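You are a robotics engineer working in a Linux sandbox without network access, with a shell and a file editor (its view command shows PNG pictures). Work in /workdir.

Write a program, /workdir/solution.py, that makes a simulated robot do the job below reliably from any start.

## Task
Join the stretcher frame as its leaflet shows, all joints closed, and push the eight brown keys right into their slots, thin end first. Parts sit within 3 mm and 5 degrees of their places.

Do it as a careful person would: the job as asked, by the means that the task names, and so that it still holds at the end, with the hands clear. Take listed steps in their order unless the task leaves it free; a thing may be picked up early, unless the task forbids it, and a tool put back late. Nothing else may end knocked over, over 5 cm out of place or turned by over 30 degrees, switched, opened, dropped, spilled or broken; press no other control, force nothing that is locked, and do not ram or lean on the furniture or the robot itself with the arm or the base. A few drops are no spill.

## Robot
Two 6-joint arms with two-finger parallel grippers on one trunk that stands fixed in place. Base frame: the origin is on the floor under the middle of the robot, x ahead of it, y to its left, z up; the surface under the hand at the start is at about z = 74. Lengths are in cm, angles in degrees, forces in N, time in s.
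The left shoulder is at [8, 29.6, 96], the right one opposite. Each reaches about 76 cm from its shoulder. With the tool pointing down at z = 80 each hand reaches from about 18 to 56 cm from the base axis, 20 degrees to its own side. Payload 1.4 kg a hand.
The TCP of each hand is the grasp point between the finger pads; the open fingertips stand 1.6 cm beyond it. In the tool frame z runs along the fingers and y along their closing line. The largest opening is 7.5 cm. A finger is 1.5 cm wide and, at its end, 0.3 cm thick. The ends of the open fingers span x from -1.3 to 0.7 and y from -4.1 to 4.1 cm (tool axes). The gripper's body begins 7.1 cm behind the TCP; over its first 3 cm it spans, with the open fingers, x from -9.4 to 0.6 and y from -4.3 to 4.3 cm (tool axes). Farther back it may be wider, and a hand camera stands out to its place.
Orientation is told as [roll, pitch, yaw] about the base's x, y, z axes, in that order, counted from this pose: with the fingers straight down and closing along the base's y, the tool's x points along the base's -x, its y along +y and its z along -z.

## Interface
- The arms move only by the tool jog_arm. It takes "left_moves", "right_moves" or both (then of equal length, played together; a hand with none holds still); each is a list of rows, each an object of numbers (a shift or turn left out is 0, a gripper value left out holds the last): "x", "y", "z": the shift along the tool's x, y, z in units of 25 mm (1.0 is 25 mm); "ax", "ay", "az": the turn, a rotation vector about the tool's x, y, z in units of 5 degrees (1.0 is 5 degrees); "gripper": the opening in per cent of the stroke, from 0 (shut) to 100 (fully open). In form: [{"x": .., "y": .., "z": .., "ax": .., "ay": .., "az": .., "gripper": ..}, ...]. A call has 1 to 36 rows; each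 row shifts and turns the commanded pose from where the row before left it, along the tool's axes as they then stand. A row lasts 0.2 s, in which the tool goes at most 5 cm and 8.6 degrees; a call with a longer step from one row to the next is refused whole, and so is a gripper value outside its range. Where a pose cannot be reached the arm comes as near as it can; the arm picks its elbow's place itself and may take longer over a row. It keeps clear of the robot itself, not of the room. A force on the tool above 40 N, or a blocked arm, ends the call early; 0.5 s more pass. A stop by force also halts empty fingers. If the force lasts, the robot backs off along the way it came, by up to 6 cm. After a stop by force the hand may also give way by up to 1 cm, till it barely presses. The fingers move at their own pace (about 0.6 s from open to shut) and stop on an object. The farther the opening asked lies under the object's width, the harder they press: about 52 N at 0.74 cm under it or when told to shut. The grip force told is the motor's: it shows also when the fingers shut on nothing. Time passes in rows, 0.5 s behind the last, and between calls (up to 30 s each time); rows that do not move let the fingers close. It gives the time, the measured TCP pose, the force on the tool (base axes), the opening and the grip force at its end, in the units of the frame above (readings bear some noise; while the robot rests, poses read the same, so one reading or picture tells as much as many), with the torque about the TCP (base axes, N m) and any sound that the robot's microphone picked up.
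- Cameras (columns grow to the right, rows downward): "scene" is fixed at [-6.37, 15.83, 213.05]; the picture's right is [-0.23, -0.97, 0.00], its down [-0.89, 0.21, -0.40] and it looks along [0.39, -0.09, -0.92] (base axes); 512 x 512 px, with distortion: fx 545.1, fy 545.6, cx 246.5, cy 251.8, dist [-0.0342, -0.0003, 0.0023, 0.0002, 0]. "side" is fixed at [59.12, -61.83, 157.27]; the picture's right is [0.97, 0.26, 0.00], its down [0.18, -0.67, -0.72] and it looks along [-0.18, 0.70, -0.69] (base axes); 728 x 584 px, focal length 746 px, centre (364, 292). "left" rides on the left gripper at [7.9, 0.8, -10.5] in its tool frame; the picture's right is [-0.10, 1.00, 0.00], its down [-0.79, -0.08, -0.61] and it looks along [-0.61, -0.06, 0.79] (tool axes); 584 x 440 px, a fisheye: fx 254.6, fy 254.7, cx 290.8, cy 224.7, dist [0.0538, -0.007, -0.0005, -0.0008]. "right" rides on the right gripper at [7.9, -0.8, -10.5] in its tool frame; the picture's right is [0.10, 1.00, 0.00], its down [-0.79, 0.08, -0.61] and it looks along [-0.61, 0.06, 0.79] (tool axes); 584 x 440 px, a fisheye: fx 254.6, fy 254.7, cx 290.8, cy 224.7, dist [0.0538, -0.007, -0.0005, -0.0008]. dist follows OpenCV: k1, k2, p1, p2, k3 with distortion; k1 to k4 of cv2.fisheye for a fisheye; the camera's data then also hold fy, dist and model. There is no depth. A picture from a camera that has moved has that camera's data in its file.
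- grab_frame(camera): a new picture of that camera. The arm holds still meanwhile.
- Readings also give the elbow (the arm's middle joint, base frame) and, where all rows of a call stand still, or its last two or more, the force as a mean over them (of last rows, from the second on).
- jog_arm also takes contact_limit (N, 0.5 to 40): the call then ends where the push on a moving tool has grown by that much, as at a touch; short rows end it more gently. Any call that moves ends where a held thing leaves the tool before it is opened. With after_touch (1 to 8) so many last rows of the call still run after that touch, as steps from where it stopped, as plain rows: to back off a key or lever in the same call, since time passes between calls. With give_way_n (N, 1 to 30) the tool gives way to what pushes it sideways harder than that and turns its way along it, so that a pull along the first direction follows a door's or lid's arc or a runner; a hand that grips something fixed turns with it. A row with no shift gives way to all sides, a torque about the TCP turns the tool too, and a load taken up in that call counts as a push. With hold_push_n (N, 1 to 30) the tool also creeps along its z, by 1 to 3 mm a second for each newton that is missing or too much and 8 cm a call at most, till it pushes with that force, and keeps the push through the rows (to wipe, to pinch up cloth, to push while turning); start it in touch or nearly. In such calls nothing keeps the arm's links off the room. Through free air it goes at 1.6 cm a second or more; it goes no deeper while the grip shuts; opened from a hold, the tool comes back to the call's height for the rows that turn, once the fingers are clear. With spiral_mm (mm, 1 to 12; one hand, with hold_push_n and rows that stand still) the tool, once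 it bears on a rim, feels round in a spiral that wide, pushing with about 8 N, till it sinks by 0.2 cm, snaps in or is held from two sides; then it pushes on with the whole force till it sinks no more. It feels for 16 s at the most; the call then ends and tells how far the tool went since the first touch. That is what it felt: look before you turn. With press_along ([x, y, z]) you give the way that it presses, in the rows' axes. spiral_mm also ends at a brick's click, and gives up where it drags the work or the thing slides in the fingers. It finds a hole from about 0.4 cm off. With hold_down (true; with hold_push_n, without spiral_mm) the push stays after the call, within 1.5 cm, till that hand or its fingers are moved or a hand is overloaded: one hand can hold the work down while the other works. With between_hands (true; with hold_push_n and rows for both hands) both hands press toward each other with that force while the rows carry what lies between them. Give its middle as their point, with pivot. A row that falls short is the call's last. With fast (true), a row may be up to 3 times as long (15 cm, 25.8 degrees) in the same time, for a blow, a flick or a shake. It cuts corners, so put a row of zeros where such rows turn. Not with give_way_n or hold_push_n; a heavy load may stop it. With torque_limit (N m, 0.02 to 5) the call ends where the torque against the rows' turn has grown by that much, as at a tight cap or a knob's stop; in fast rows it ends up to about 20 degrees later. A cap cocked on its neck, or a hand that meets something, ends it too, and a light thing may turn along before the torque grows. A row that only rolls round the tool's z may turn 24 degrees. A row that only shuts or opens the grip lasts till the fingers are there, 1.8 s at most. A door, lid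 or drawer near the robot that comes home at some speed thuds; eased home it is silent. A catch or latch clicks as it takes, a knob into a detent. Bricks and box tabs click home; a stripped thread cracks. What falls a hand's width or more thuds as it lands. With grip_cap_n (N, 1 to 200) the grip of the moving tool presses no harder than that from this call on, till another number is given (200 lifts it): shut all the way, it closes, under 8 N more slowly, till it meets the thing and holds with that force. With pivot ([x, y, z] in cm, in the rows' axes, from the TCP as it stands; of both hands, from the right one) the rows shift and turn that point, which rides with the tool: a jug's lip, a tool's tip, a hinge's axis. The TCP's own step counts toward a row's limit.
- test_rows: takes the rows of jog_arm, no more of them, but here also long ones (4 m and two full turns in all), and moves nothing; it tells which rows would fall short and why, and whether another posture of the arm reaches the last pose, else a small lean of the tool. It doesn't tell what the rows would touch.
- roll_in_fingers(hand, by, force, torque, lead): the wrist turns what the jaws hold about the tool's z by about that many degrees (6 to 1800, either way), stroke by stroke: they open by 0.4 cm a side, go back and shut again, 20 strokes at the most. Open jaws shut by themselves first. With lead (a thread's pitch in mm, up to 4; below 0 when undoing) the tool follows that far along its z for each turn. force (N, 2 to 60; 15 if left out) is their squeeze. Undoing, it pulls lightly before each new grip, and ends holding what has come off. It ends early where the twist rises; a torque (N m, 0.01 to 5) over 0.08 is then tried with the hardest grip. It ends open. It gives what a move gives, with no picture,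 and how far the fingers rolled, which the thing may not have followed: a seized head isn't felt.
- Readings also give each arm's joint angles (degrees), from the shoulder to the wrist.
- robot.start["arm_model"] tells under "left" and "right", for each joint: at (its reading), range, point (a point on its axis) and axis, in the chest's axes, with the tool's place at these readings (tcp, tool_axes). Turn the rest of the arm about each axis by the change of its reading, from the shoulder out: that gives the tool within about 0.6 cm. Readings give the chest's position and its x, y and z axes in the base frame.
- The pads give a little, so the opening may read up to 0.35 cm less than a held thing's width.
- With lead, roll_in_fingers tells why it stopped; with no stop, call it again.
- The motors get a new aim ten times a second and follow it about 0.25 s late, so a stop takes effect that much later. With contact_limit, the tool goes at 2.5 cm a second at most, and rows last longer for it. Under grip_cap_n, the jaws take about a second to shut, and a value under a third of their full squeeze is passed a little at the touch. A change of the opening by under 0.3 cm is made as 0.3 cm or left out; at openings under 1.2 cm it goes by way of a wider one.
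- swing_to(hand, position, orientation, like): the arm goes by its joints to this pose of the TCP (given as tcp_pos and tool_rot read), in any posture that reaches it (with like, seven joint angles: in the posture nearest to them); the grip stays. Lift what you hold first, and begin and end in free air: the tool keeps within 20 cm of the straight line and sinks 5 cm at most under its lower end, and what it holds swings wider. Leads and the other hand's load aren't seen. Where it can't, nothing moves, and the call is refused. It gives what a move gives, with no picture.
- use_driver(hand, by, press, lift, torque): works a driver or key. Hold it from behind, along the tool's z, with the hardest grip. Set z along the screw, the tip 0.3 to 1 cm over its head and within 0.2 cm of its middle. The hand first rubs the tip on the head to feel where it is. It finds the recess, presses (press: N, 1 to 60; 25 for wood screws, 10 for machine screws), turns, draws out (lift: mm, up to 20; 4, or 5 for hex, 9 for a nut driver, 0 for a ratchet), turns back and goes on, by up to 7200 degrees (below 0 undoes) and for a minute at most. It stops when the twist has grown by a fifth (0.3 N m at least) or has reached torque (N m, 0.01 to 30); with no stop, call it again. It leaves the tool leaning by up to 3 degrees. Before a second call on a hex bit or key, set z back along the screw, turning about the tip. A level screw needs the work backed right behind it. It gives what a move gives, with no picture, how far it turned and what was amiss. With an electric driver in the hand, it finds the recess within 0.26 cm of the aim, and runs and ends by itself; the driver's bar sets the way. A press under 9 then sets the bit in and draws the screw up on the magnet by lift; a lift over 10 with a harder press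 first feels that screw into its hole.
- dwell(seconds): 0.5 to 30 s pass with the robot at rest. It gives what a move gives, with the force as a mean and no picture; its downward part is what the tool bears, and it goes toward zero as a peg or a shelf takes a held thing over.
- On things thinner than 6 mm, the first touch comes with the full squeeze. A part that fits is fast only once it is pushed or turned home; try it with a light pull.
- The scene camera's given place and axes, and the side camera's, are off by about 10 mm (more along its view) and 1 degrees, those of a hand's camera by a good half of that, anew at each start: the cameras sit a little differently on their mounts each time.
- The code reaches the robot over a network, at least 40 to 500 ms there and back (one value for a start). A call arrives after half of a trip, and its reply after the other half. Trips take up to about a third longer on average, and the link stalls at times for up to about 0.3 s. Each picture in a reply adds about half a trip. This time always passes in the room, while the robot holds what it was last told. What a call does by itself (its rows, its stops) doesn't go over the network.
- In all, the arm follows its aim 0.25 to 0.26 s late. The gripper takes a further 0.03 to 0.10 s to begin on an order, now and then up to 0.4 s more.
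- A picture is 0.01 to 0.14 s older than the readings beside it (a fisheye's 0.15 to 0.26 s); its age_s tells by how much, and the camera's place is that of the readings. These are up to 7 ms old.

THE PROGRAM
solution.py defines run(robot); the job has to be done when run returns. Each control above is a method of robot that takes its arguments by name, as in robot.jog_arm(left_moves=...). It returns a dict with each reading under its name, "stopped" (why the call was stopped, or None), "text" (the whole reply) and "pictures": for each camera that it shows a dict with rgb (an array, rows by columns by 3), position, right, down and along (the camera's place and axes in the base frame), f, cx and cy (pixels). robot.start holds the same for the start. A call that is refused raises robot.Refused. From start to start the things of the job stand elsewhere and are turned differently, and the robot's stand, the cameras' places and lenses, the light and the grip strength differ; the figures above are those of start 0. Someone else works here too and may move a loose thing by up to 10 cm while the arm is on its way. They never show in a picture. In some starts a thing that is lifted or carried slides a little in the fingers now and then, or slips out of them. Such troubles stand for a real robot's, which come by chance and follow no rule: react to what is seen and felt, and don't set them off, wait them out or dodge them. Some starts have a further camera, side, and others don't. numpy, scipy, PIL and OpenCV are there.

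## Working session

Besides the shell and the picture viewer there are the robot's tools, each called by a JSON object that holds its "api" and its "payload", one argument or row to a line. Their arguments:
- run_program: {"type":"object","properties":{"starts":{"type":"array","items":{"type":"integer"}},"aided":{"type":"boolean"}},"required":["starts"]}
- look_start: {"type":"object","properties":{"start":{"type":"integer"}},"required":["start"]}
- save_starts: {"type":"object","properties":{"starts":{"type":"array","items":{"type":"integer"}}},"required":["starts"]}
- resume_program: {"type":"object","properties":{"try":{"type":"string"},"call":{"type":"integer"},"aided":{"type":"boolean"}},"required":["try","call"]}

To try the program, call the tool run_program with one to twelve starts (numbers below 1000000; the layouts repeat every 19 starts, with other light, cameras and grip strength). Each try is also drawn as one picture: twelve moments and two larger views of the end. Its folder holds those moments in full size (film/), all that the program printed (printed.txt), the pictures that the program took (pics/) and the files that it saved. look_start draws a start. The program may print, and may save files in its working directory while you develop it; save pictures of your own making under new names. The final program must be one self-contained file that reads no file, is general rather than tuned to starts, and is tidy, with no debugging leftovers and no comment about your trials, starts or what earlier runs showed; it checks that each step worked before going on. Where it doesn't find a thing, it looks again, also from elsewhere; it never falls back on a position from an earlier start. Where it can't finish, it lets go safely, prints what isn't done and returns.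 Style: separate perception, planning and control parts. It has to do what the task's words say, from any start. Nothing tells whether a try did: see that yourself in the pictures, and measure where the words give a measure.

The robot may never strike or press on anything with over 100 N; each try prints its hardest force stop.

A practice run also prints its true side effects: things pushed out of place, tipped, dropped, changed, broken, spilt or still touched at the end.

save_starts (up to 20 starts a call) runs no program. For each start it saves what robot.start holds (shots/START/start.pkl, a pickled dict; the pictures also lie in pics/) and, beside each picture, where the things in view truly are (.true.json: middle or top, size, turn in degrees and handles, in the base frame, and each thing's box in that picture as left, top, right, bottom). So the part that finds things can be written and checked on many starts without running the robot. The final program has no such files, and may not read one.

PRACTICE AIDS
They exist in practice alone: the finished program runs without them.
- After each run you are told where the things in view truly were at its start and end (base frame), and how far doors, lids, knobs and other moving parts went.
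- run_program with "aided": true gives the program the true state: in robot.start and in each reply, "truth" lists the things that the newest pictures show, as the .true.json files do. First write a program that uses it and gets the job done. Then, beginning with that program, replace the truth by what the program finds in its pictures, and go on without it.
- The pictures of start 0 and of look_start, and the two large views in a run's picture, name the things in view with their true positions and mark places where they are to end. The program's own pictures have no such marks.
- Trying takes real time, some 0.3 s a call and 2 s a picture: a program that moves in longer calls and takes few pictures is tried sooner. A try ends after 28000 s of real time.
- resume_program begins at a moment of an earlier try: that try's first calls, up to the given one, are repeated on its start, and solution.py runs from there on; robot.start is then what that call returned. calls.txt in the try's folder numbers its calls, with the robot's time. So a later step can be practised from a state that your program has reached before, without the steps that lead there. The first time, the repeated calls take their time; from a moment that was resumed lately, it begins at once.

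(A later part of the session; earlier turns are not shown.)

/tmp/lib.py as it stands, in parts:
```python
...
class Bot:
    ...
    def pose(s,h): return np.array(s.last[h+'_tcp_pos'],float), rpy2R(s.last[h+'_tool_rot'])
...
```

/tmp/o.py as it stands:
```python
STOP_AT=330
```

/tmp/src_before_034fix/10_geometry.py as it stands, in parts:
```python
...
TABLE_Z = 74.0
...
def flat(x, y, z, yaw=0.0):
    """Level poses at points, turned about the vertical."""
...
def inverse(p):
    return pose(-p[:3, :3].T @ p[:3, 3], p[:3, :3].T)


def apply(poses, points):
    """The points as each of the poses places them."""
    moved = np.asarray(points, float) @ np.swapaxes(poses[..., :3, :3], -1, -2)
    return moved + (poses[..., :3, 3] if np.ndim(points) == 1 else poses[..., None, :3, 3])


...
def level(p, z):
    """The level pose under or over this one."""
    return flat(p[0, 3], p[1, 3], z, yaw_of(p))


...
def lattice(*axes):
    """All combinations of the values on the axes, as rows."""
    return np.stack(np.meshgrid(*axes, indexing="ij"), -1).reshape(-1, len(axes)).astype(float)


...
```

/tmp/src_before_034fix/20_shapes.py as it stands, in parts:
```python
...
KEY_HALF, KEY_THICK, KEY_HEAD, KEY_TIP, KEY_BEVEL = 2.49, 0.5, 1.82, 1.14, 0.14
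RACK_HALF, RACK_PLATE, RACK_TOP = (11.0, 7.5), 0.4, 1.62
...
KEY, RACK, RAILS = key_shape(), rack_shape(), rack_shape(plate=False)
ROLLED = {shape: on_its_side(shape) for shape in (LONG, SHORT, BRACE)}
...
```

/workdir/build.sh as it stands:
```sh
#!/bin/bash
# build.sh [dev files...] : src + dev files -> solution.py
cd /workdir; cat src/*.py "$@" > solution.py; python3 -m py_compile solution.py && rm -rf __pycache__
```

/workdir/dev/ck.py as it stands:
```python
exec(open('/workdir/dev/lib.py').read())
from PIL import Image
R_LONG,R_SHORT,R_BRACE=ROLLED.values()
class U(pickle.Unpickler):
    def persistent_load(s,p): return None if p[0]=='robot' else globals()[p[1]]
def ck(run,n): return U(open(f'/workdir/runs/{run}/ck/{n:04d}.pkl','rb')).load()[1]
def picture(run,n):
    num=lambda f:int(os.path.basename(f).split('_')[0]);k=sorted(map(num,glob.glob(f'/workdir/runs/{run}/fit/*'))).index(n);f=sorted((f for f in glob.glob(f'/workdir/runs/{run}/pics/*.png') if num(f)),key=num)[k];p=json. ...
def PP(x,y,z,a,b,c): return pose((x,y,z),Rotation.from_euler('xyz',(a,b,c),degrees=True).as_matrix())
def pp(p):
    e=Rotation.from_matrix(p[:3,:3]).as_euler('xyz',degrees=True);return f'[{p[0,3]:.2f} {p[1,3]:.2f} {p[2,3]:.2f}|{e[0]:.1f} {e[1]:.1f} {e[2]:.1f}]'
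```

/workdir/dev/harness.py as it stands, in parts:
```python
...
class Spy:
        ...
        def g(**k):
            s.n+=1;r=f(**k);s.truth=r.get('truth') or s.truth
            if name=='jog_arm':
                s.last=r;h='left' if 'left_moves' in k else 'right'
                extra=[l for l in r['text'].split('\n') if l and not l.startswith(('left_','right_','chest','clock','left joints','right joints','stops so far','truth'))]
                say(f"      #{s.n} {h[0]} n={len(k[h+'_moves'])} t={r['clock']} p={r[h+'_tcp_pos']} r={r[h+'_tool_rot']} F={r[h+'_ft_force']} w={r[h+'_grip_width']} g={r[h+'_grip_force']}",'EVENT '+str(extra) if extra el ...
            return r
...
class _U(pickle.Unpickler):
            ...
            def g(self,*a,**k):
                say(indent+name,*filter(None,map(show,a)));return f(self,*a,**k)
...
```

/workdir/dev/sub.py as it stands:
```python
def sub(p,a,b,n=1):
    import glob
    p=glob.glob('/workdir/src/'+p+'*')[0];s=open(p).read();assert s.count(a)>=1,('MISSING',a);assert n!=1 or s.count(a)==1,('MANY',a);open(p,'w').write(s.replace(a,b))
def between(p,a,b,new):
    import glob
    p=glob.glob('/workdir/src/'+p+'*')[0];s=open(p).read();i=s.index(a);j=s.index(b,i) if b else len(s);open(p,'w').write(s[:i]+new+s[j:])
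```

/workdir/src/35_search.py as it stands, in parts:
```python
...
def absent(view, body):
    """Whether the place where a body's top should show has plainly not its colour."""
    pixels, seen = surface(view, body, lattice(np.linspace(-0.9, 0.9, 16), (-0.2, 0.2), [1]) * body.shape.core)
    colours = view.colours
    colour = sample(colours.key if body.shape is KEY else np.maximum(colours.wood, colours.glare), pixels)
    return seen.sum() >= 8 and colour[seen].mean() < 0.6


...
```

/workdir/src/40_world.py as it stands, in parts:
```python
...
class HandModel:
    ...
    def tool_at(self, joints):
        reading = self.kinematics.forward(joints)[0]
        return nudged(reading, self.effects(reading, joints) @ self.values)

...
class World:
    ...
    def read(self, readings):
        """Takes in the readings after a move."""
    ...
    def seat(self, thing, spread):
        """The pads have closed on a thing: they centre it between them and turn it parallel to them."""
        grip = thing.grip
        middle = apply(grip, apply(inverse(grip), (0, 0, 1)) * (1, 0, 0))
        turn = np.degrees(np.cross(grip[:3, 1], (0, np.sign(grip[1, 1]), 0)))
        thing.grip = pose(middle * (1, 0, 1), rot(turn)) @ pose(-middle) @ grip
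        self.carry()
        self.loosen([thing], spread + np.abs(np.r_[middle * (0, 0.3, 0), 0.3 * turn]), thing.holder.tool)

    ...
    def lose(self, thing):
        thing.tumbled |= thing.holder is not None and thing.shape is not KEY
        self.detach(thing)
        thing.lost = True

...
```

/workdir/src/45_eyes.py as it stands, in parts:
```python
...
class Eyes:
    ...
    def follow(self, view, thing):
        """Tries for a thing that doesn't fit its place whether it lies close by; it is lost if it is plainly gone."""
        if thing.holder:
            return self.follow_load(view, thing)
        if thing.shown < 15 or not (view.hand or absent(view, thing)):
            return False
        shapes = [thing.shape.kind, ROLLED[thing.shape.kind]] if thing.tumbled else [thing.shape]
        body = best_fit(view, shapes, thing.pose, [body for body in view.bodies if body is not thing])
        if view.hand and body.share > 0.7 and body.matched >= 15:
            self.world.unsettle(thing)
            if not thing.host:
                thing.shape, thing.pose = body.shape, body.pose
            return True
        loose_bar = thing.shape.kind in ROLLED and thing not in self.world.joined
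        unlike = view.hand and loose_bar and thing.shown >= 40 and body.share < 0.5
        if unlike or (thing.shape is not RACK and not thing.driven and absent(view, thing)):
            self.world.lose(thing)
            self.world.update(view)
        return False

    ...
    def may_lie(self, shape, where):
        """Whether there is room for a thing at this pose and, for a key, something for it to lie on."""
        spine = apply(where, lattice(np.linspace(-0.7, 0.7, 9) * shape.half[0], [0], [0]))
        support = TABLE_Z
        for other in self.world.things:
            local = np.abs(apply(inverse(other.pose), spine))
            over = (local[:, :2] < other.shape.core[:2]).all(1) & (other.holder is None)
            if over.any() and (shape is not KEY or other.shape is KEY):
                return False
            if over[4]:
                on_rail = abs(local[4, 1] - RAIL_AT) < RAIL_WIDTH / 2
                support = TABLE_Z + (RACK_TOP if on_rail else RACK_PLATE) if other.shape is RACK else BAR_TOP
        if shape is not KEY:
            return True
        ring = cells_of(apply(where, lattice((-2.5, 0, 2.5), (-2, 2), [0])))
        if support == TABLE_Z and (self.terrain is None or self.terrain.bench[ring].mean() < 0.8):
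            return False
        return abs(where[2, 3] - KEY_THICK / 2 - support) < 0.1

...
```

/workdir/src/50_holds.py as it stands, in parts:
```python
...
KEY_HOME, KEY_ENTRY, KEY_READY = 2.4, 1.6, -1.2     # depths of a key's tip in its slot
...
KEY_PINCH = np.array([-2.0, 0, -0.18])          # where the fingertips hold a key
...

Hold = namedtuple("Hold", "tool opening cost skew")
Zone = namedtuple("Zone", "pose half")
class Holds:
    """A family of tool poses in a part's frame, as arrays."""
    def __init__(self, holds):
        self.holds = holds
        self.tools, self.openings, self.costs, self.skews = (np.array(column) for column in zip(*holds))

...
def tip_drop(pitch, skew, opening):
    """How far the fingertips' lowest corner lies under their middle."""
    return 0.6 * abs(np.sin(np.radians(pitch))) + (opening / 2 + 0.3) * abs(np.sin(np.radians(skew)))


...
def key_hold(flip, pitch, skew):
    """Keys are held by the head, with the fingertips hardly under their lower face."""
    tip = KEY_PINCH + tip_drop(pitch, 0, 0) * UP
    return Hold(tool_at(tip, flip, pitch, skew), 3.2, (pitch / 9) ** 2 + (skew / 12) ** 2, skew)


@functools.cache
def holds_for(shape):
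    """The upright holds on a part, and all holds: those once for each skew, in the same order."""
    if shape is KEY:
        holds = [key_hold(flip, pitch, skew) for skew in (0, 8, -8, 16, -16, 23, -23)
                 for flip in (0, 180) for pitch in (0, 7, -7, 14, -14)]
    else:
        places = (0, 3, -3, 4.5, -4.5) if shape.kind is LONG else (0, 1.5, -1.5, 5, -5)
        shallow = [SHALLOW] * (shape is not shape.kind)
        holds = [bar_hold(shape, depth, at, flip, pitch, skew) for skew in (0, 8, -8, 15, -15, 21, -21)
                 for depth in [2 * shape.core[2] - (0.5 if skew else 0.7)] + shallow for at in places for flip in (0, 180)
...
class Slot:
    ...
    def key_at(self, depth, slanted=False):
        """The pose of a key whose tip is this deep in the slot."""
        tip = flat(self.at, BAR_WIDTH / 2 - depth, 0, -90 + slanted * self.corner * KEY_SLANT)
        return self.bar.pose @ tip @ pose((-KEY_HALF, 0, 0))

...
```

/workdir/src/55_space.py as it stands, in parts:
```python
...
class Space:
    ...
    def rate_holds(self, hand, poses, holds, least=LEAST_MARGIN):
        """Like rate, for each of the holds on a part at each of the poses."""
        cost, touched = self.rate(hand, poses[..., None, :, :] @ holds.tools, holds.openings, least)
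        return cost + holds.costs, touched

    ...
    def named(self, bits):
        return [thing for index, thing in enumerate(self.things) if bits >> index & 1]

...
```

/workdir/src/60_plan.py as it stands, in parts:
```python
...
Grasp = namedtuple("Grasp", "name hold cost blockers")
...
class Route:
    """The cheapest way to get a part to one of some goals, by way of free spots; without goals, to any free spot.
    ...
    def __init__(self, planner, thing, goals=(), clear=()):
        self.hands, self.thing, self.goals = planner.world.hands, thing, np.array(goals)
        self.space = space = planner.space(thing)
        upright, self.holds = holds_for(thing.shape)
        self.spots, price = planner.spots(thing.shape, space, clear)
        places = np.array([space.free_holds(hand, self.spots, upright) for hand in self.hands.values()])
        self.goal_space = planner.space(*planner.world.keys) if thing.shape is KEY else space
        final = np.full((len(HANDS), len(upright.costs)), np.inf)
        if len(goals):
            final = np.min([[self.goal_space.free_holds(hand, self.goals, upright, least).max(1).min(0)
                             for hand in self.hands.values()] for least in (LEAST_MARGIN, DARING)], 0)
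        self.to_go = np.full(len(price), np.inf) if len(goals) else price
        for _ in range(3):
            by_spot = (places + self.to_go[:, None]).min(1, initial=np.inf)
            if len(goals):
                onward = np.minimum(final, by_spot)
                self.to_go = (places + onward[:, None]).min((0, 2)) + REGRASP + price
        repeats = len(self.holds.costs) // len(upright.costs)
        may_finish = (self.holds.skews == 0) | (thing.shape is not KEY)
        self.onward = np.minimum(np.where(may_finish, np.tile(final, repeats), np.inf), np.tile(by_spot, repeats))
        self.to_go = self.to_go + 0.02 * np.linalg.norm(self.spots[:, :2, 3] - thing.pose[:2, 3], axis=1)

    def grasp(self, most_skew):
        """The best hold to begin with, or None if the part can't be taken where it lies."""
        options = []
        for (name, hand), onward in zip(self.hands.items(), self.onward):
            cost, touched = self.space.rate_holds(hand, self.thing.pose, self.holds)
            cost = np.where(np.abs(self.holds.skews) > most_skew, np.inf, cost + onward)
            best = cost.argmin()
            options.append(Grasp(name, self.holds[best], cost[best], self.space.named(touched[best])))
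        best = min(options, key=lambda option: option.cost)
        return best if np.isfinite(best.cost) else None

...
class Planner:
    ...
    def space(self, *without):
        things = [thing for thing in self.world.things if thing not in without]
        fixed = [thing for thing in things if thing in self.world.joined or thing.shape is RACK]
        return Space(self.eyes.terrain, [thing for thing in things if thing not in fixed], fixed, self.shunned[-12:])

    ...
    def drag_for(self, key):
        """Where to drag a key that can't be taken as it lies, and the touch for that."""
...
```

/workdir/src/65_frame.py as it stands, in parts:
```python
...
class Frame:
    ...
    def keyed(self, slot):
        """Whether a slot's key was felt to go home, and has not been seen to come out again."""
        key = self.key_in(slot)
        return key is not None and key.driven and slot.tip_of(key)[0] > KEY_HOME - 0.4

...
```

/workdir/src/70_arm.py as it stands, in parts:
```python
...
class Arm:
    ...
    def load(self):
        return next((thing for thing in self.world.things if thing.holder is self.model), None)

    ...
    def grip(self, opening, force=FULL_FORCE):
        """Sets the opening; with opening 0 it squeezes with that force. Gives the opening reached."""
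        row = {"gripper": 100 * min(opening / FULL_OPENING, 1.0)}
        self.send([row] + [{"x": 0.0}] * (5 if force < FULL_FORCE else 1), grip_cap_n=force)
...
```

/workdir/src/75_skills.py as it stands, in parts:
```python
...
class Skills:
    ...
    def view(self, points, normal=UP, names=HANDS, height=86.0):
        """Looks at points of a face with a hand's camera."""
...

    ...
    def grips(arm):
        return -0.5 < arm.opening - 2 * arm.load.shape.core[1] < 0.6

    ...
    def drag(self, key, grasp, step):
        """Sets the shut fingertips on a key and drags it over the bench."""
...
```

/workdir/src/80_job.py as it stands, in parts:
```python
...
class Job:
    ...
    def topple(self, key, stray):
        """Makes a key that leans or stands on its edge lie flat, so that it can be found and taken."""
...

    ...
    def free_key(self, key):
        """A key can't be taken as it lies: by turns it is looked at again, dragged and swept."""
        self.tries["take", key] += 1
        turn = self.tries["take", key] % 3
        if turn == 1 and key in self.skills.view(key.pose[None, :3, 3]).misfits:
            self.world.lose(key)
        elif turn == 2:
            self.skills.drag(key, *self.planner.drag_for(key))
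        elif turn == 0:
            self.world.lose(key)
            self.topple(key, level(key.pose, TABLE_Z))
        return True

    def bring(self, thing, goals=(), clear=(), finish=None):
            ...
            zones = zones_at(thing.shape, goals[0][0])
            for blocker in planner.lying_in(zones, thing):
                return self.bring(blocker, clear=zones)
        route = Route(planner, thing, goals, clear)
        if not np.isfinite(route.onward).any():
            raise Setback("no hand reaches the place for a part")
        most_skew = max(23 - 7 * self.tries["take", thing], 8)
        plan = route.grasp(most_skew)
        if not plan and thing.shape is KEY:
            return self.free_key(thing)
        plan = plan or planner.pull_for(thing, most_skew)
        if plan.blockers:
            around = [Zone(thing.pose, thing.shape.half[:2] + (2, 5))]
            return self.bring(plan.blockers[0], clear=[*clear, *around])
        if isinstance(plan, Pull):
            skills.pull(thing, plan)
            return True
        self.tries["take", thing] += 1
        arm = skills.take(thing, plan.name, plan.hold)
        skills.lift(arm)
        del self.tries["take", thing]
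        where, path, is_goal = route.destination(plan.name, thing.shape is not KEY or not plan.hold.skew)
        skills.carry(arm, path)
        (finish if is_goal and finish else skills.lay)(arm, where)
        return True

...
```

```bash
cd /workdir && cat > /tmp/e.py <<'EOF'
exec(open('/workdir/dev/sub.py').read())
sub('50', '''@functools.cache
def hooks_for(shape):''', '''@functools.cache
def key_ends():
    """Holds on a key's two ends, by which it is taken from beside a wall and laid down in the open."""
    return Holds([Hold(flat(0, 0, 0, 90) @ tool_at(np.array([aside, 0, KEY_PINCH[2] + tip_drop(pitch, 0, 0)]), flip, pitch, 0),
                       2 * KEY_HALF + 1.3, 10 + 3 * abs(aside) + (pitch / 12) ** 2, 90)
                  for aside, flip, pitch in lattice((0, 0.25, -0.25, 0.5, -0.5), (0, 180), (0, 8, -8, 16, -16, 24, -24))])


@functools.cache
def hooks_for(shape):''')
sub('60', '''            cost, touched = self.space.rate_holds(hand, self.thing.pose, self.holds)
            cost = np.where(np.abs(self.holds.skews) > most_skew, np.inf, cost + onward)
            best = cost.argmin()
            options.append(Grasp(name, self.holds[best], cost[best], self.space.named(touched[best])))
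''', '''            families = [(self.holds, np.where(np.abs(self.holds.skews) > most_skew, np.inf, onward))]
            if self.thing.shape is KEY:
                families.append((key_ends(), self.to_go.min(initial=np.inf)))
            for holds, later in families:
                cost, touched = self.space.rate_holds(hand, self.thing.pose, holds)
                best = (cost + later).argmin()
                options.append(Grasp(name, holds[best], (cost + later)[best], self.space.named(touched[best])))
''')
sub('40', '''        grip = thing.grip
        middle = apply(grip, apply(inverse(grip), (0, 0, 1)) * (1, 0, 0))
        turn = np.degrees(np.cross(grip[:3, 1], (0, np.sign(grip[1, 1]), 0)))
''', '''        grip, axis = thing.grip, thing.gripped_axis
        middle = apply(grip, apply(inverse(grip), (0, 0, 1)) * np.eye(3)[1 - axis])
        turn = np.degrees(np.cross(grip[:3, axis], (0, np.sign(grip[1, axis]), 0)))
''')
sub('75', '''arm.opening - 2 * arm.load.shape.core[1] < 0.6''', '''arm.opening - 2 * arm.load.shape.core[arm.load.gripped_axis] < 0.6''')
sub('45', '''        loose_bar = thing.shape.kind in ROLLED and thing not in self.world.joined
        unlike = view.hand and loose_bar and thing.shown >= 40 and body.share < 0.5
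        if unlike or (thing.shape is not RACK and not thing.driven and absent(view, thing)):
''', '''        if thing.shape is RACK:
            gone = view.hand and thing.shown >= 100 and body.share < 0.3
        else:
            loose_bar = thing.shape is not KEY and thing not in self.world.joined
            unlike = view.hand and loose_bar and thing.shown >= 40 and body.share < 0.5
            gone = unlike or (not thing.driven and absent(view, thing))
        if gone:
''')
sub('45', '''if over.any() and (shape is not KEY or other.shape is KEY):''', '''if over.any() and (shape is KEY) == (other.shape is KEY):''')
sub('80', '''        """A key can't be taken as it lies: by turns it is looked at again, dragged and swept."""
        self.tries["take", key] += 1
        turn = self.tries["take", key] % 3
        if turn == 1 and key in self.skills.view(key.pose[None, :3, 3]).misfits:
            self.world.lose(key)
        elif turn == 2:
            self.skills.drag(key, *self.planner.drag_for(key))
        elif turn == 0:
            self.world.lose(key)
            self.topple(key, level(key.pose, TABLE_Z))
        return True
''', '''        """A key can't be taken as it lies: by turns it is looked at again, dragged and swept."""
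        self.tries["take", key] += 1
        turn = self.tries["take", key] % 4
        if turn == 2:
            self.skills.drag(key, *self.planner.drag_for(key))
        elif turn == 0:
            self.world.lose(key)
            self.topple(key, level(key.pose, TABLE_Z))
        elif key in self.skills.view(key.pose[None, :3, 3]).misfits:
            self.world.lose(key)
        return True
''')
sub('80', '''        if not plan and thing.shape is KEY:
''', '''        if thing.shape is KEY and (not plan or self.tries["take", thing] % 4 == 3):
''')
EOF
python3 /tmp/e.py; grep -n "class Thing" -A32 src/40_world.py; cat dev/lib.py | head -20; ls runs/046_start63/ck | tr '\n' ' '
```

```text
6:class Thing(Body):
7-    """A part that the filter follows. While it rides in a hand (holder) or in a bar (host), grip is its pose there."""
8-
9-    def __init__(self, shape, state):
10-        super().__init__(shape, None)
11-        self.state = state
12-        self.lost = True
13-        self.holder = self.host = self.grip = None
14-        self.facing = 0.0       # evidence that its holes face the way that its pose says
15-        self.narrow = 0.0       # evidence that it is the brace
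16-        self.stamp = 0.0        # evidence that it bears the stamp
17-        self.tumbled = False    # it may have rolled over since it was last in a hand
18-        self.driven = False     # it is a key that the jaws have felt to be home
19-
20-    @property
21-    def base(self):
22-        """The frame that it rides in, if any."""
23-        return self.holder.tool if self.holder else self.host.pose if self.host else None
24-
25-
26-class HandModel:
27-    """Where a tool truly is, as a linear function of unknown joint offsets, sag, play and mounting errors."""
28-
29-    SPREAD = np.concatenate([[0.8, 0.8, 0.8, 1.6, 1.6, 1.6],      # joint offsets
30-                             [0.05, 0.06, 0.3, 0.3],              # sag under gravity
31-                             [0.04] * 6,                          # play
32-                             [0.15, 0.15, 0.15, 0.3, 0.3, 0.3],   # tool
33-                             [1.0, 1.0, 0.3, 0.2, 0.2, 0.9],      # arm's base
34-                             [0.06, 0.06],                        # link lengths
35-                             [0.05, 0.05, 0.04, 0.1, 0.1, 0.1]])  # what changes from place to place
36-
37-    def __init__(self, kinematics):
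38-        self.kinematics = kinematics
import glob,os,pickle,json,sys,time
def source(upto='99'):
    return ''.join(open(f).read() for f in sorted(glob.glob('/workdir/src/*.py')) if os.path.basename(f)[:2]<=upto)
exec(compile(source(os.environ.get('UPTO','99')),'solution','exec'))
def draw(view,bodies,outline=None,sc=2,crop=None):
    im=cv2.resize(view.rgb.astype(np.uint8)[...,::-1],None,fx=sc,fy=sc,interpolation=cv2.INTER_CUBIC)
    o=outline or Outline(view,bodies)
    px=view.pixels(o.points(view,bodies))
    g=getattr(o,'good',np.ones(len(px),bool))
    for p,k in zip(px,g):
        cv2.circle(im,tuple(np.rint(((p+.5)*sc-.5)*16).astype(int).tolist()),16,(255,0,0) if k else (0,0,255),-1,cv2.LINE_AA,4)
    if crop: im=im[crop[1]*sc:crop[3]*sc,crop[0]*sc:crop[2]*sc]
    return im
def grid(ims,cols):
    H=max(i.shape[0] for i in ims);W=max(i.shape[1] for i in ims)
    ims=[cv2.copyMakeBorder(i,0,H-i.shape[0],0,W-i.shape[1],0) for i in ims]
    while len(ims)%cols: ims.append(np.zeros_like(ims[0]))
    return np.vstack([np.hstack(ims[i:i+cols]) for i in range(0,len(ims),cols)])
def true_pose(t):
    n=t['name'];x,y,z=t['centre'];a=t['yaw']
0024.pkl 0026.pkl 0028.pkl 0030.pkl 0036.pkl 0038.pkl 0050.pkl 0056.pkl 0058.pkl 0090.pkl 0093.pkl 0112.pkl 0115.pkl 0118.pkl 0120.pkl 0122.pkl 0124.pkl 0126.pkl 0142.pkl 0147.pkl 0149.pkl 0151.pkl 0164.pkl 0166.pkl 0172.pkl 0181.pkl 0191.pkl 0200.pkl 0204.pkl 0221.pkl 0225.pkl 0241.pkl 0245.pkl 
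```

```bash
cd /workdir && cat > /tmp/e.py <<'EOF'
exec(open('/workdir/dev/sub.py').read())
sub('40', '''        return self.holder.tool if self.holder else self.host.pose if self.host else None
''', '''        return self.holder.tool if self.holder else self.host.pose if self.host else None

    @property
    def gripped_axis(self):
        """Which of its level axes lies along the fingers' closing line."""
        return np.abs(self.grip[1, :2]).argmax()
''')
EOF
python3 /tmp/e.py; cat > /tmp/t.py <<'EOF'
exec(open('/workdir/dev/ck.py').read())
J=ck('046_start63',58);W=J.world;P=J.planner;P.shunned=[]
key=[k for k in W.keys if not k.host][0];slot=[s for s in J.frame.slots if not J.frame.keyed(s)][0]
R=W.rack.pose
print(pp(key.pose),pp(inverse(R)@key.pose))
for x,y,a in [(-7.5,1.85,-5),(-7.5,1.85,175),(0,1.8,0),(0,-1.8,0),(0,0,0),(0,0,90),(0,0,45),(5,0.2,60),(5,0.6,30),(0,6.3,0),(0,-6.3,0),(0,8.5,0),(0,-8.5,0),(12,0,90),(13.6,0,0),(-12,0,90)]:
    key.pose=R@flat(x,y,RACK_PLATE+.25 if abs(y)<7.5 and abs(x)<11 else .25,a)
    r=Route(P,key,[[slot.key_at(KEY_READY, True), slot.key_at(KEY_ENTRY, True)]]);g=r.grasp(23)
    print((x,y,a),None if g is None else (g.name,round(g.cost,1),g.hold.skew,pp(g.hold.tool)))
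EOF
python3 /tmp/t.py
```

```text
[36.88 -15.63 74.72|0.6 -1.3 -164.8] [-7.18 1.78 0.72|0.6 -1.3 174.9]
(-7.5, 1.85, -5) ('right', np.float64(13.2), 90, '[-0.00 -0.10 1.42|180.0 0.0 90.0]')
(-7.5, 1.85, 175) ('right', np.float64(13.2), 90, '[0.00 0.10 1.42|-180.0 0.0 -90.0]')
(0, 1.8, 0) ('right', np.float64(13.2), 90, '[-0.00 -0.10 1.42|180.0 0.0 90.0]')
(0, -1.8, 0) ('right', np.float64(13.3), 90, '[0.00 0.10 1.42|-180.0 0.0 -90.0]')
(0, 0, 0) ('right', np.float64(3.0), 0, '[-1.90 0.00 1.42|180.0 0.0 180.0]')
(0, 0, 90) None
(0, 0, 45) None
(5, 0.2, 60) None
(5, 0.6, 30) ('right', np.float64(3.0), 0, '[-1.90 0.00 1.42|180.0 0.0 180.0]')
(0, 6.3, 0) ('right', np.float64(13.1), 90, '[0.00 0.10 1.42|-180.0 0.0 -90.0]')
(0, -6.3, 0) ('right', np.float64(15.2), 90, '[0.00 0.34 1.55|180.0 16.0 90.0]')
(0, 8.5, 0) ('right', np.float64(13.1), 90, '[0.00 0.10 1.42|-180.0 0.0 -90.0]')
(0, -8.5, 0) ('right', np.float64(17.1), 90, '[-0.00 -0.15 1.42|-180.0 0.0 -90.0]')
(12, 0, 90) ('right', np.float64(15.6), 90, '[0.00 0.34 1.55|180.0 16.0 90.0]')
(13.6, 0, 0) None
(-12, 0, 90) ('right', np.float64(14.4), 90, '[0.00 0.37 1.50|180.0 8.0 90.0]')
```

```bash
cd /workdir && cat > /tmp/e.py <<'EOF'
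exec(open('/workdir/dev/sub.py').read())
between('50', 'def key_ends():', '@functools.cache\ndef hooks_for', '''def key_shifts():
    """Holds on a key's ends or its middle, by which it is taken out of a tight place and laid down in the open."""
    holds = []
    for flip, pitch in lattice((0, 180), (0, 8, -8, 16, -16, 24, -24)):
        height, cost = KEY_PINCH[2] + tip_drop(pitch, 0, 0), 10 + (pitch / 12) ** 2
        holds += [Hold(tool_at(np.array([at, 0, height]), flip, pitch, 0), 3.0, cost + abs(at), 0, False)
                  for at in (-1.2, -0.6, 0, 0.6)]
        holds += [Hold(flat(0, 0, 0, 90) @ tool_at(np.array([at, 0, height]), flip, pitch, 0), 2 * KEY_HALF + 1.3,
                       cost + 1 + 3 * abs(at), 0, False) for at in (0, 0.25, -0.25, 0.5, -0.5)]
    return Holds(holds)


''')
sub('50', '''Hold = namedtuple("Hold", "tool opening cost skew")''', '''Hold = namedtuple("Hold", "tool opening cost skew final", defaults=[True])      # final: fit to join the part with''')
sub('50', '''self.tools, self.openings, self.costs, self.skews = (''', '''self.tools, self.openings, self.costs, self.skews, self.finals = (''')
sub('50', '''(pitch / 9) ** 2 + (skew / 12) ** 2, skew)''', '''(pitch / 9) ** 2 + (skew / 12) ** 2, skew, not skew)''')
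sub('60', 'key_ends()', 'key_shifts()')
sub('60', '''        may_finish = (self.holds.skews == 0) | (thing.shape is not KEY)
        self.onward = np.minimum(np.where(may_finish, np''', '''        self.onward = np.minimum(np.where(self.holds.finals, np''')
sub('80', 'thing.shape is not KEY or not plan.hold.skew)', 'plan.hold.final)')
EOF
python3 /tmp/e.py; grep -n "key_shifts" -B2 -A12 src/50_holds.py; python3 /tmp/t.py; grep -n "skew" dev/harness.py
```

```text
95-
96-@functools.cache
97:def key_shifts():
98-    """Holds on a key's ends or its middle, by which it is taken out of a tight place and laid down in the open."""
99-    holds = []
100-    for flip, pitch in lattice((0, 180), (0, 8, -8, 16, -16, 24, -24)):
101-        height, cost = KEY_PINCH[2] + tip_drop(pitch, 0, 0), 10 + (pitch / 12) ** 2
102-        holds += [Hold(tool_at(np.array([at, 0, height]), flip, pitch, 0), 3.0, cost + abs(at), 0, False)
103-                  for at in (-1.2, -0.6, 0, 0.6)]
104-        holds += [Hold(flat(0, 0, 0, 90) @ tool_at(np.array([at, 0, height]), flip, pitch, 0), 2 * KEY_HALF + 1.3,
105-                       cost + 1 + 3 * abs(at), 0, False) for at in (0, 0.25, -0.25, 0.5, -0.5)]
106-    return Holds(holds)
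107-
108-
109-@functools.cache
[36.88 -15.63 74.72|0.6 -1.3 -164.8] [-7.18 1.78 0.72|0.6 -1.3 174.9]
(-7.5, 1.85, -5) ('right', np.float64(14.2), 0, '[-0.00 -0.10 1.42|180.0 0.0 90.0]')
(-7.5, 1.85, 175) ('right', np.float64(14.2), 0, '[0.00 0.10 1.42|-180.0 0.0 -90.0]')
(0, 1.8, 0) ('right', np.float64(14.2), 0, '[-0.00 -0.10 1.42|180.0 0.0 90.0]')
(0, -1.8, 0) ('right', np.float64(14.3), 0, '[0.00 0.10 1.42|-180.0 0.0 -90.0]')
(0, 0, 0) ('right', np.float64(3.0), 0, '[-1.90 0.00 1.42|180.0 0.0 180.0]')
(0, 0, 90) ('right', np.float64(13.3), 0, '[0.10 0.00 1.42|180.0 0.0 180.0]')
(0, 0, 45) ('right', np.float64(13.7), 0, '[0.32 0.00 1.47|180.0 -8.0 180.0]')
(5, 0.2, 60) ('right', np.float64(13.3), 0, '[0.10 0.00 1.42|180.0 0.0 180.0]')
(5, 0.6, 30) ('right', np.float64(3.0), 0, '[-1.90 0.00 1.42|180.0 0.0 180.0]')
(0, 6.3, 0) ('right', np.float64(14.1), 0, '[0.00 0.10 1.42|-180.0 0.0 -90.0]')
(0, -6.3, 0) ('right', np.float64(16.2), 0, '[0.00 0.34 1.55|180.0 16.0 90.0]')
(0, 8.5, 0) ('right', np.float64(14.1), 0, '[0.00 0.10 1.42|-180.0 0.0 -90.0]')
(0, -8.5, 0) ('right', np.float64(18.1), 0, '[-0.00 -0.15 1.42|-180.0 0.0 -90.0]')
(12, 0, 90) ('right', np.float64(16.6), 0, '[0.00 0.34 1.55|180.0 16.0 90.0]')
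(13.6, 0, 0) ('right', np.float64(17.3), 0, '[-1.54 0.00 1.55|180.0 16.0 180.0]')
(-12, 0, 90) ('right', np.float64(15.4), 0, '[0.00 0.37 1.50|180.0 8.0 90.0]')
38:    if isinstance(a,Hold): z=a.tool[:3,2];return f'hold(at{a.tool[0,3]+1.6*z[0]:.1f} flip{int(a.tool[0,0]>0)} p{np.degrees(np.arcsin(z[0])):.0f} sk{a.skew})'
```

```bash
cd /workdir && echo "STOP_AT=260" > /tmp/o.py; ./build.sh dev/harness.py dev/ex21.py /tmp/o.py
```

```text
(no output)
```

{"api": "resume_program", "payload": {
  "try": "037_start63",
  "call": 899
}}

```text
start 63: the program ran to its end; ended at 1715 s after 137 calls; force stops 0; side effects: none; picture: runs/047_start63/film.png
truly, at the start (base frame, cm): stamped stretcher bar middle [66.9, 24.5, 75.7], turned 98.0 degrees; long stretcher bar middle [33.9, 18.3, 75.7], turned 89.0 degrees; short stretcher bar middle [53.2, 30.2, 75.7], turned -28.0 degrees; short stretcher bar middle [37.5, 44.5, 75.7], turned 76.0 degrees; cross brace middle [45.4, 11.0, 75.7], turned -52.0 degrees; canvas key middle [35.9, -13.0, 75.9], turned -159.0 degrees; canvas key middle [38.7, -20.5, 75.9], turned -159.0 degrees; canvas key middle [40.8, -11.2, 75.9], turned -159.0 degrees; canvas key middle [43.6, -18.7, 75.9], turned -159.0 degrees; canvas key middle [45.6, -9.3, 75.9], turned -159.0 degrees; canvas key middle [48.4, -16.8, 75.9], turned -159.0 degrees; canvas key middle [50.5, -7.5, 75.9], turned -159.0 degrees; canvas key middle [53.3, -15.0, 75.9], turned -159.0 degrees; green small tube middle [49.4, -40.4, 75.4], turned -90.0 degrees; paint box middle [48.8, -47.0, 75.3], turned -90.0 degrees; yellow small tube middle [49.4, -53.6, 75.4], turned 90.0 degrees
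truly, at the end (base frame, cm): stamped stretcher bar middle [52.1, 26.5, 75.7], turned -89.0 degrees; long stretcher bar middle [35.2, 26.3, 75.7], turned 91.0 degrees; short stretcher bar middle [43.4, 44.8, 75.7], turned -89.0 degrees; short stretcher bar middle [44.0, 8.0, 75.7], turned 91.0 degrees; cross brace middle [43.7, 26.4, 75.7], turned -89.0 degrees; canvas key middle [36.7, 39.5, 75.7], turned 91.0 degrees; canvas key middle [46.6, 43.2, 75.7], turned 1.0 degrees; canvas key middle [37.1, 13.2, 75.7], turned 91.0 degrees; canvas key middle [40.3, 43.0, 75.7], turned 2.0 degrees; canvas key middle [50.6, 13.3, 75.7], turned -88.0 degrees; canvas key middle [40.8, 9.7, 75.7], turned -180.0 degrees; canvas key middle [50.2, 39.7, 75.7], turned -88.0 degrees; canvas key middle [47.1, 9.8, 75.7], turned -179.0 degrees; dipper cup middle [34.0, 56.5, 75.7], turned 90.0 degrees; head rail middle [34.0, 68.5, 74.6], turned -90.0 degrees; dipper cup middle [42.0, 56.5, 75.7], turned 90.0 degrees
```

```bash
cd /workdir && grep -vE '^ +\[|^$|^      #' runs/047_start63/log.txt | cut -c1-150 | grep -v '    look' | tail -n 70; cat runs/047_start63/printed.txt | tail -3
```

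```text
  survey
  view [ 43.   -15.08  74.  ]
  view [42.37 26.09 75.7 ]
  view [42.86 26.1  75.7 ]
  view [42.87 26.11 75.7 ]
  view [42.94 26.06 75.7 ]
  survey
['r0[44.19 -14.86 74.00|0.0 0.0 20.3]', 'L1[34.26 25.92 75.70|-0.0 0.0 -89.6]', 'S2[51.60 26.17 75.70|0.0 0.0 -89.2]', 'b3[42.95 26.09 75.70|0.0 0.0 0
s4[-0.   0.2  0. ] s5[ 0.   0.2 -0. ] b3[ 0.03  0.26 -0.32] L1[-0.01  0.55 -0.36] keys 
  view [43.21 26.06 76.7 ]
[np.float32(1.0), np.float32(0.5064222), np.float32(1.0), np.float32(1.0), np.float32(1.0), np.float32(1.0), np.float32(1.0), np.float32(0.0)]
STEP 24 t=1521.2 s4[ 0.04  0.09 -0.18] s5[-0.01  0.24 -0.11] b3[-0.01  0.24 -0.31] L1[-0.03  0.53 -0.34] keys 2.40 2.40 2.40 2.40 2.39 2.40 2.41
 bring k6[37.60 -16.46 74.65|0.0 0.0 -119.0]
  take k6[37.60 -16.46 74.65|0.0 0.0 -119.0] right hold(at0.5 flip1 p-16 sk0)
SETBACK 26 the part has moved ['<genexpr>', 'key_up', 'g', 'bring', 'g', 'take', 'hover']
STEP 28 t=1528.1 s4[ 0.05  0.08 -0.18] s5[-0.03  0.23 -0.25] b3[ 0.    0.22 -0.31] L1[-0.02  0.51 -0.33] keys 2.40 2.40 2.40 2.40 2.39 2.40 2.41
 bring k6[37.72 -16.14 74.54|-1.1 0.3 -123.1]
  drag k6[37.72 -16.14 74.54|-1.1 0.3 -123.1] right hold(at-0.1 flip1 p0 sk0.0) c0.1 [-4. -4.  0.]
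SETBACK 33 the part has moved ['<genexpr>', 'key_up', 'g', 'bring', 'free_key', 'g', 'drag', 'hover']
STEP 35 t=1536.6 s4[ 0.08  0.02 -0.27] s5[ 0.05  0.16 -0.4 ] b3[ 0.03  0.15 -0.37] L1[ 0.08  0.45 -0.26] keys 2.40 2.40 2.40 2.40 2.39 2.40 2.41
 bring k6[37.67 -16.30 74.60|0.7 1.6 -122.3]
  view [ 37.67 -16.3   74.6 ]
STEP 37 t=1541.1 s4[ 0.09  0.01 -0.34] s5[ 0.05  0.22 -0.37] b3[ 0.03  0.17 -0.42] L1[ 0.09  0.48 -0.31] keys 2.40 2.40 2.40 2.40 2.39 2.40 2.41
 bring k6[37.66 -16.30 74.62|-0.6 0.8 -122.7]
  rake right hold(at1.5 flip1 p0 sk0.0) c2.0 [[[ -0.54   0.84   0.    36.48]
STEP 42 t=1551.5 s4[ 0.09  0.01 -0.37] s5[ 0.05  0.22 -0.4 ] b3[ 0.04  0.17 -0.45] L1[ 0.11  0.48 -0.33] keys 2.40 2.40 2.40 2.40 2.39 2.40 2.41
 bring k6[38.51 -17.15 74.68|-0.2 0.5 -114.3]
  take k6[38.51 -17.15 74.68|-0.2 0.5 -114.3] right hold(at-0.1 flip1 p8 sk0)
      held k6 [38.48 -17.22 76.14|-0.2 0.7 -114.3] grip [0.10 0.00 1.54|179.8 -9.0 -0.2]
      held k6 [32.36 -5.00 75.63|0.0 -2.0 151.0] grip [0.07 0.01 1.55|179.6 -7.0 -0.3]
  lay right [32.43 -4.76 74.25|0.0 0.0 150.8]
STEP 65 t=1578.2 s4[ 0.06  0.11 -0.22] s5[ 0.03  0.25 -0.12] b3[-0.    0.24 -0.3 ] L1[ 0.03  0.54 -0.3 ] keys 2.40 2.40 2.43 2.40 2.40 2.43 2.41
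 bring k6[32.38 -4.78 74.25|-0.0 -0.0 150.1]
  take k6[32.38 -4.78 74.25|-0.0 -0.0 150.1] left hold(at-2.1 flip1 p0 sk0)
      held k6 [32.26 -4.81 75.45|0.1 -1.5 147.2] grip [2.21 0.12 1.52|-180.0 1.0 3.0]
      held k6 [45.73 39.03 76.44|-0.1 -0.5 84.0] grip [2.21 0.10 1.50|-179.9 1.7 2.6] tip [-1.45  0.08  0.76] open 0.61
  enter left slot(s4,-3.2)
  seek left slot(s4,-3.2)
      held k6 [45.80 39.31 75.74|-0.2 -0.9 84.0] grip [2.22 0.10 1.46|-179.9 2.1 2.5] tip [-1.17  0.01  0.08] open 0.61
  aim left slot(s4,-3.2)
      held k6 [45.86 40.13 75.59|-0.2 -1.0 84.2] grip [2.22 0.10 1.45|-180.0 2.3 2.4] tip [-0.35 -0.06 -0.06] open 0.62
  gauge left slot(s4,-3.2)
      held k6 [45.69 41.01 75.60|0.0 -1.0 84.5] grip [2.23 0.07 1.41|-179.8 2.6 2.0] tip [ 0.44 -0.05 -0.05] open 0.51
  follow_slot left slot(s4,-3.2)
  gauge left slot(s4,-3.2)
      held k6 [45.94 42.28 75.76|-0.4 -0.8 84.7] grip [2.22 0.08 1.43|-179.9 2.4 2.0] tip [ 1.72 -0.25  0.1 ] open 0.56
STEP 97 t=1639.5 s4[ 0.04  0.22 -0.07] s5[ 0.04  0.25 -0.03] b3[-0.    0.26 -0.27] L1[ 0.03  0.58 -0.08] keys 2.35 2.39 2.44 2.44 2.41 2.44 2.42 1.79
  squeeze slot(s4,-3.2) k6[45.89 42.33 75.69|0.0 -0.7 84.7] left hold(at0.4 flip0 p0 sk0) c0.5
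STEP 111 t=1663.0 s4[-0.01  0.41  0.27] s5[-0.06  0.25  0.4 ] b3[-0.05  0.34  0.07] L1[-0.04  0.69  0.17] keys 2.34 2.40 2.44 2.42 2.41 2.43 2.41 2.43
 close_up
  view [43.15 41.92 76.7 ]
  view [43.46 10.29 76.69]
STEP 115 t=1673.4 s4[-0.01  0.41  0.26] s5[0.01 0.26 0.06] b3[-0.01  0.35 -0.05] L1[-0.03  0.71  0.11] keys 2.40 2.45 2.47 2.48 2.40 2.42 2.36 2.42
 close_up
  press L1[34.24 25.96 75.70|-0.0 -0.0 -89.3] left hold(at3.1 flip0 p0 sk0) c0.2 0.0
  take L1[34.24 25.96 75.70|-0.0 -0.0 -89.3] left hold(at3.1 flip0 p0 sk0)
  square_up left 0.0
      held L1 [35.03 26.10 75.70|-0.0 0.0 -89.3] grip [3.06 0.03 0.52|-178.4 0.3 -179.9] misfit [0.01 0.12 0.08] off -0.00 S [51.95 26.27 75.70|-0.0 -
STEP 131 t=1696.7 s4[ 0.02  0.13 -0.31] s5[ 0.02 -0.01 -0.31] b3[-0.02  0.05  0.13] L1[-0.02  0.15  0.05] keys 2.39 2.47 2.47 2.48 2.40 2.42 2.36 2.42
 close_up
  view [43.31 41.94 76.7 ]
  view [43.62 10.37 76.69]
STEP 135 t=1708.5 s4[ 0.02  0.08 -0.05] s5[0.   0.05 0.13] b3[-0.    0.05  0.09] L1[0.03 0.17 0.06] keys 2.47 2.44 2.47 2.41 2.42 2.45 2.39 2.47
 close_up
END 136 s4[ 0.02  0.08 -0.05] s5[0.   0.05 0.13] b3[-0.    0.05  0.09] L1[0.03 0.17 0.06] keys 2.47 2.44 2.47 2.41 2.42 2.45 2.39 2.47 236s
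```

```bash
cd /workdir && cat dev/opt.py && ./build.sh dev/harness.py dev/opt.py && cp -r src dev/src_048
```

```text
STOP_AT=1800
```

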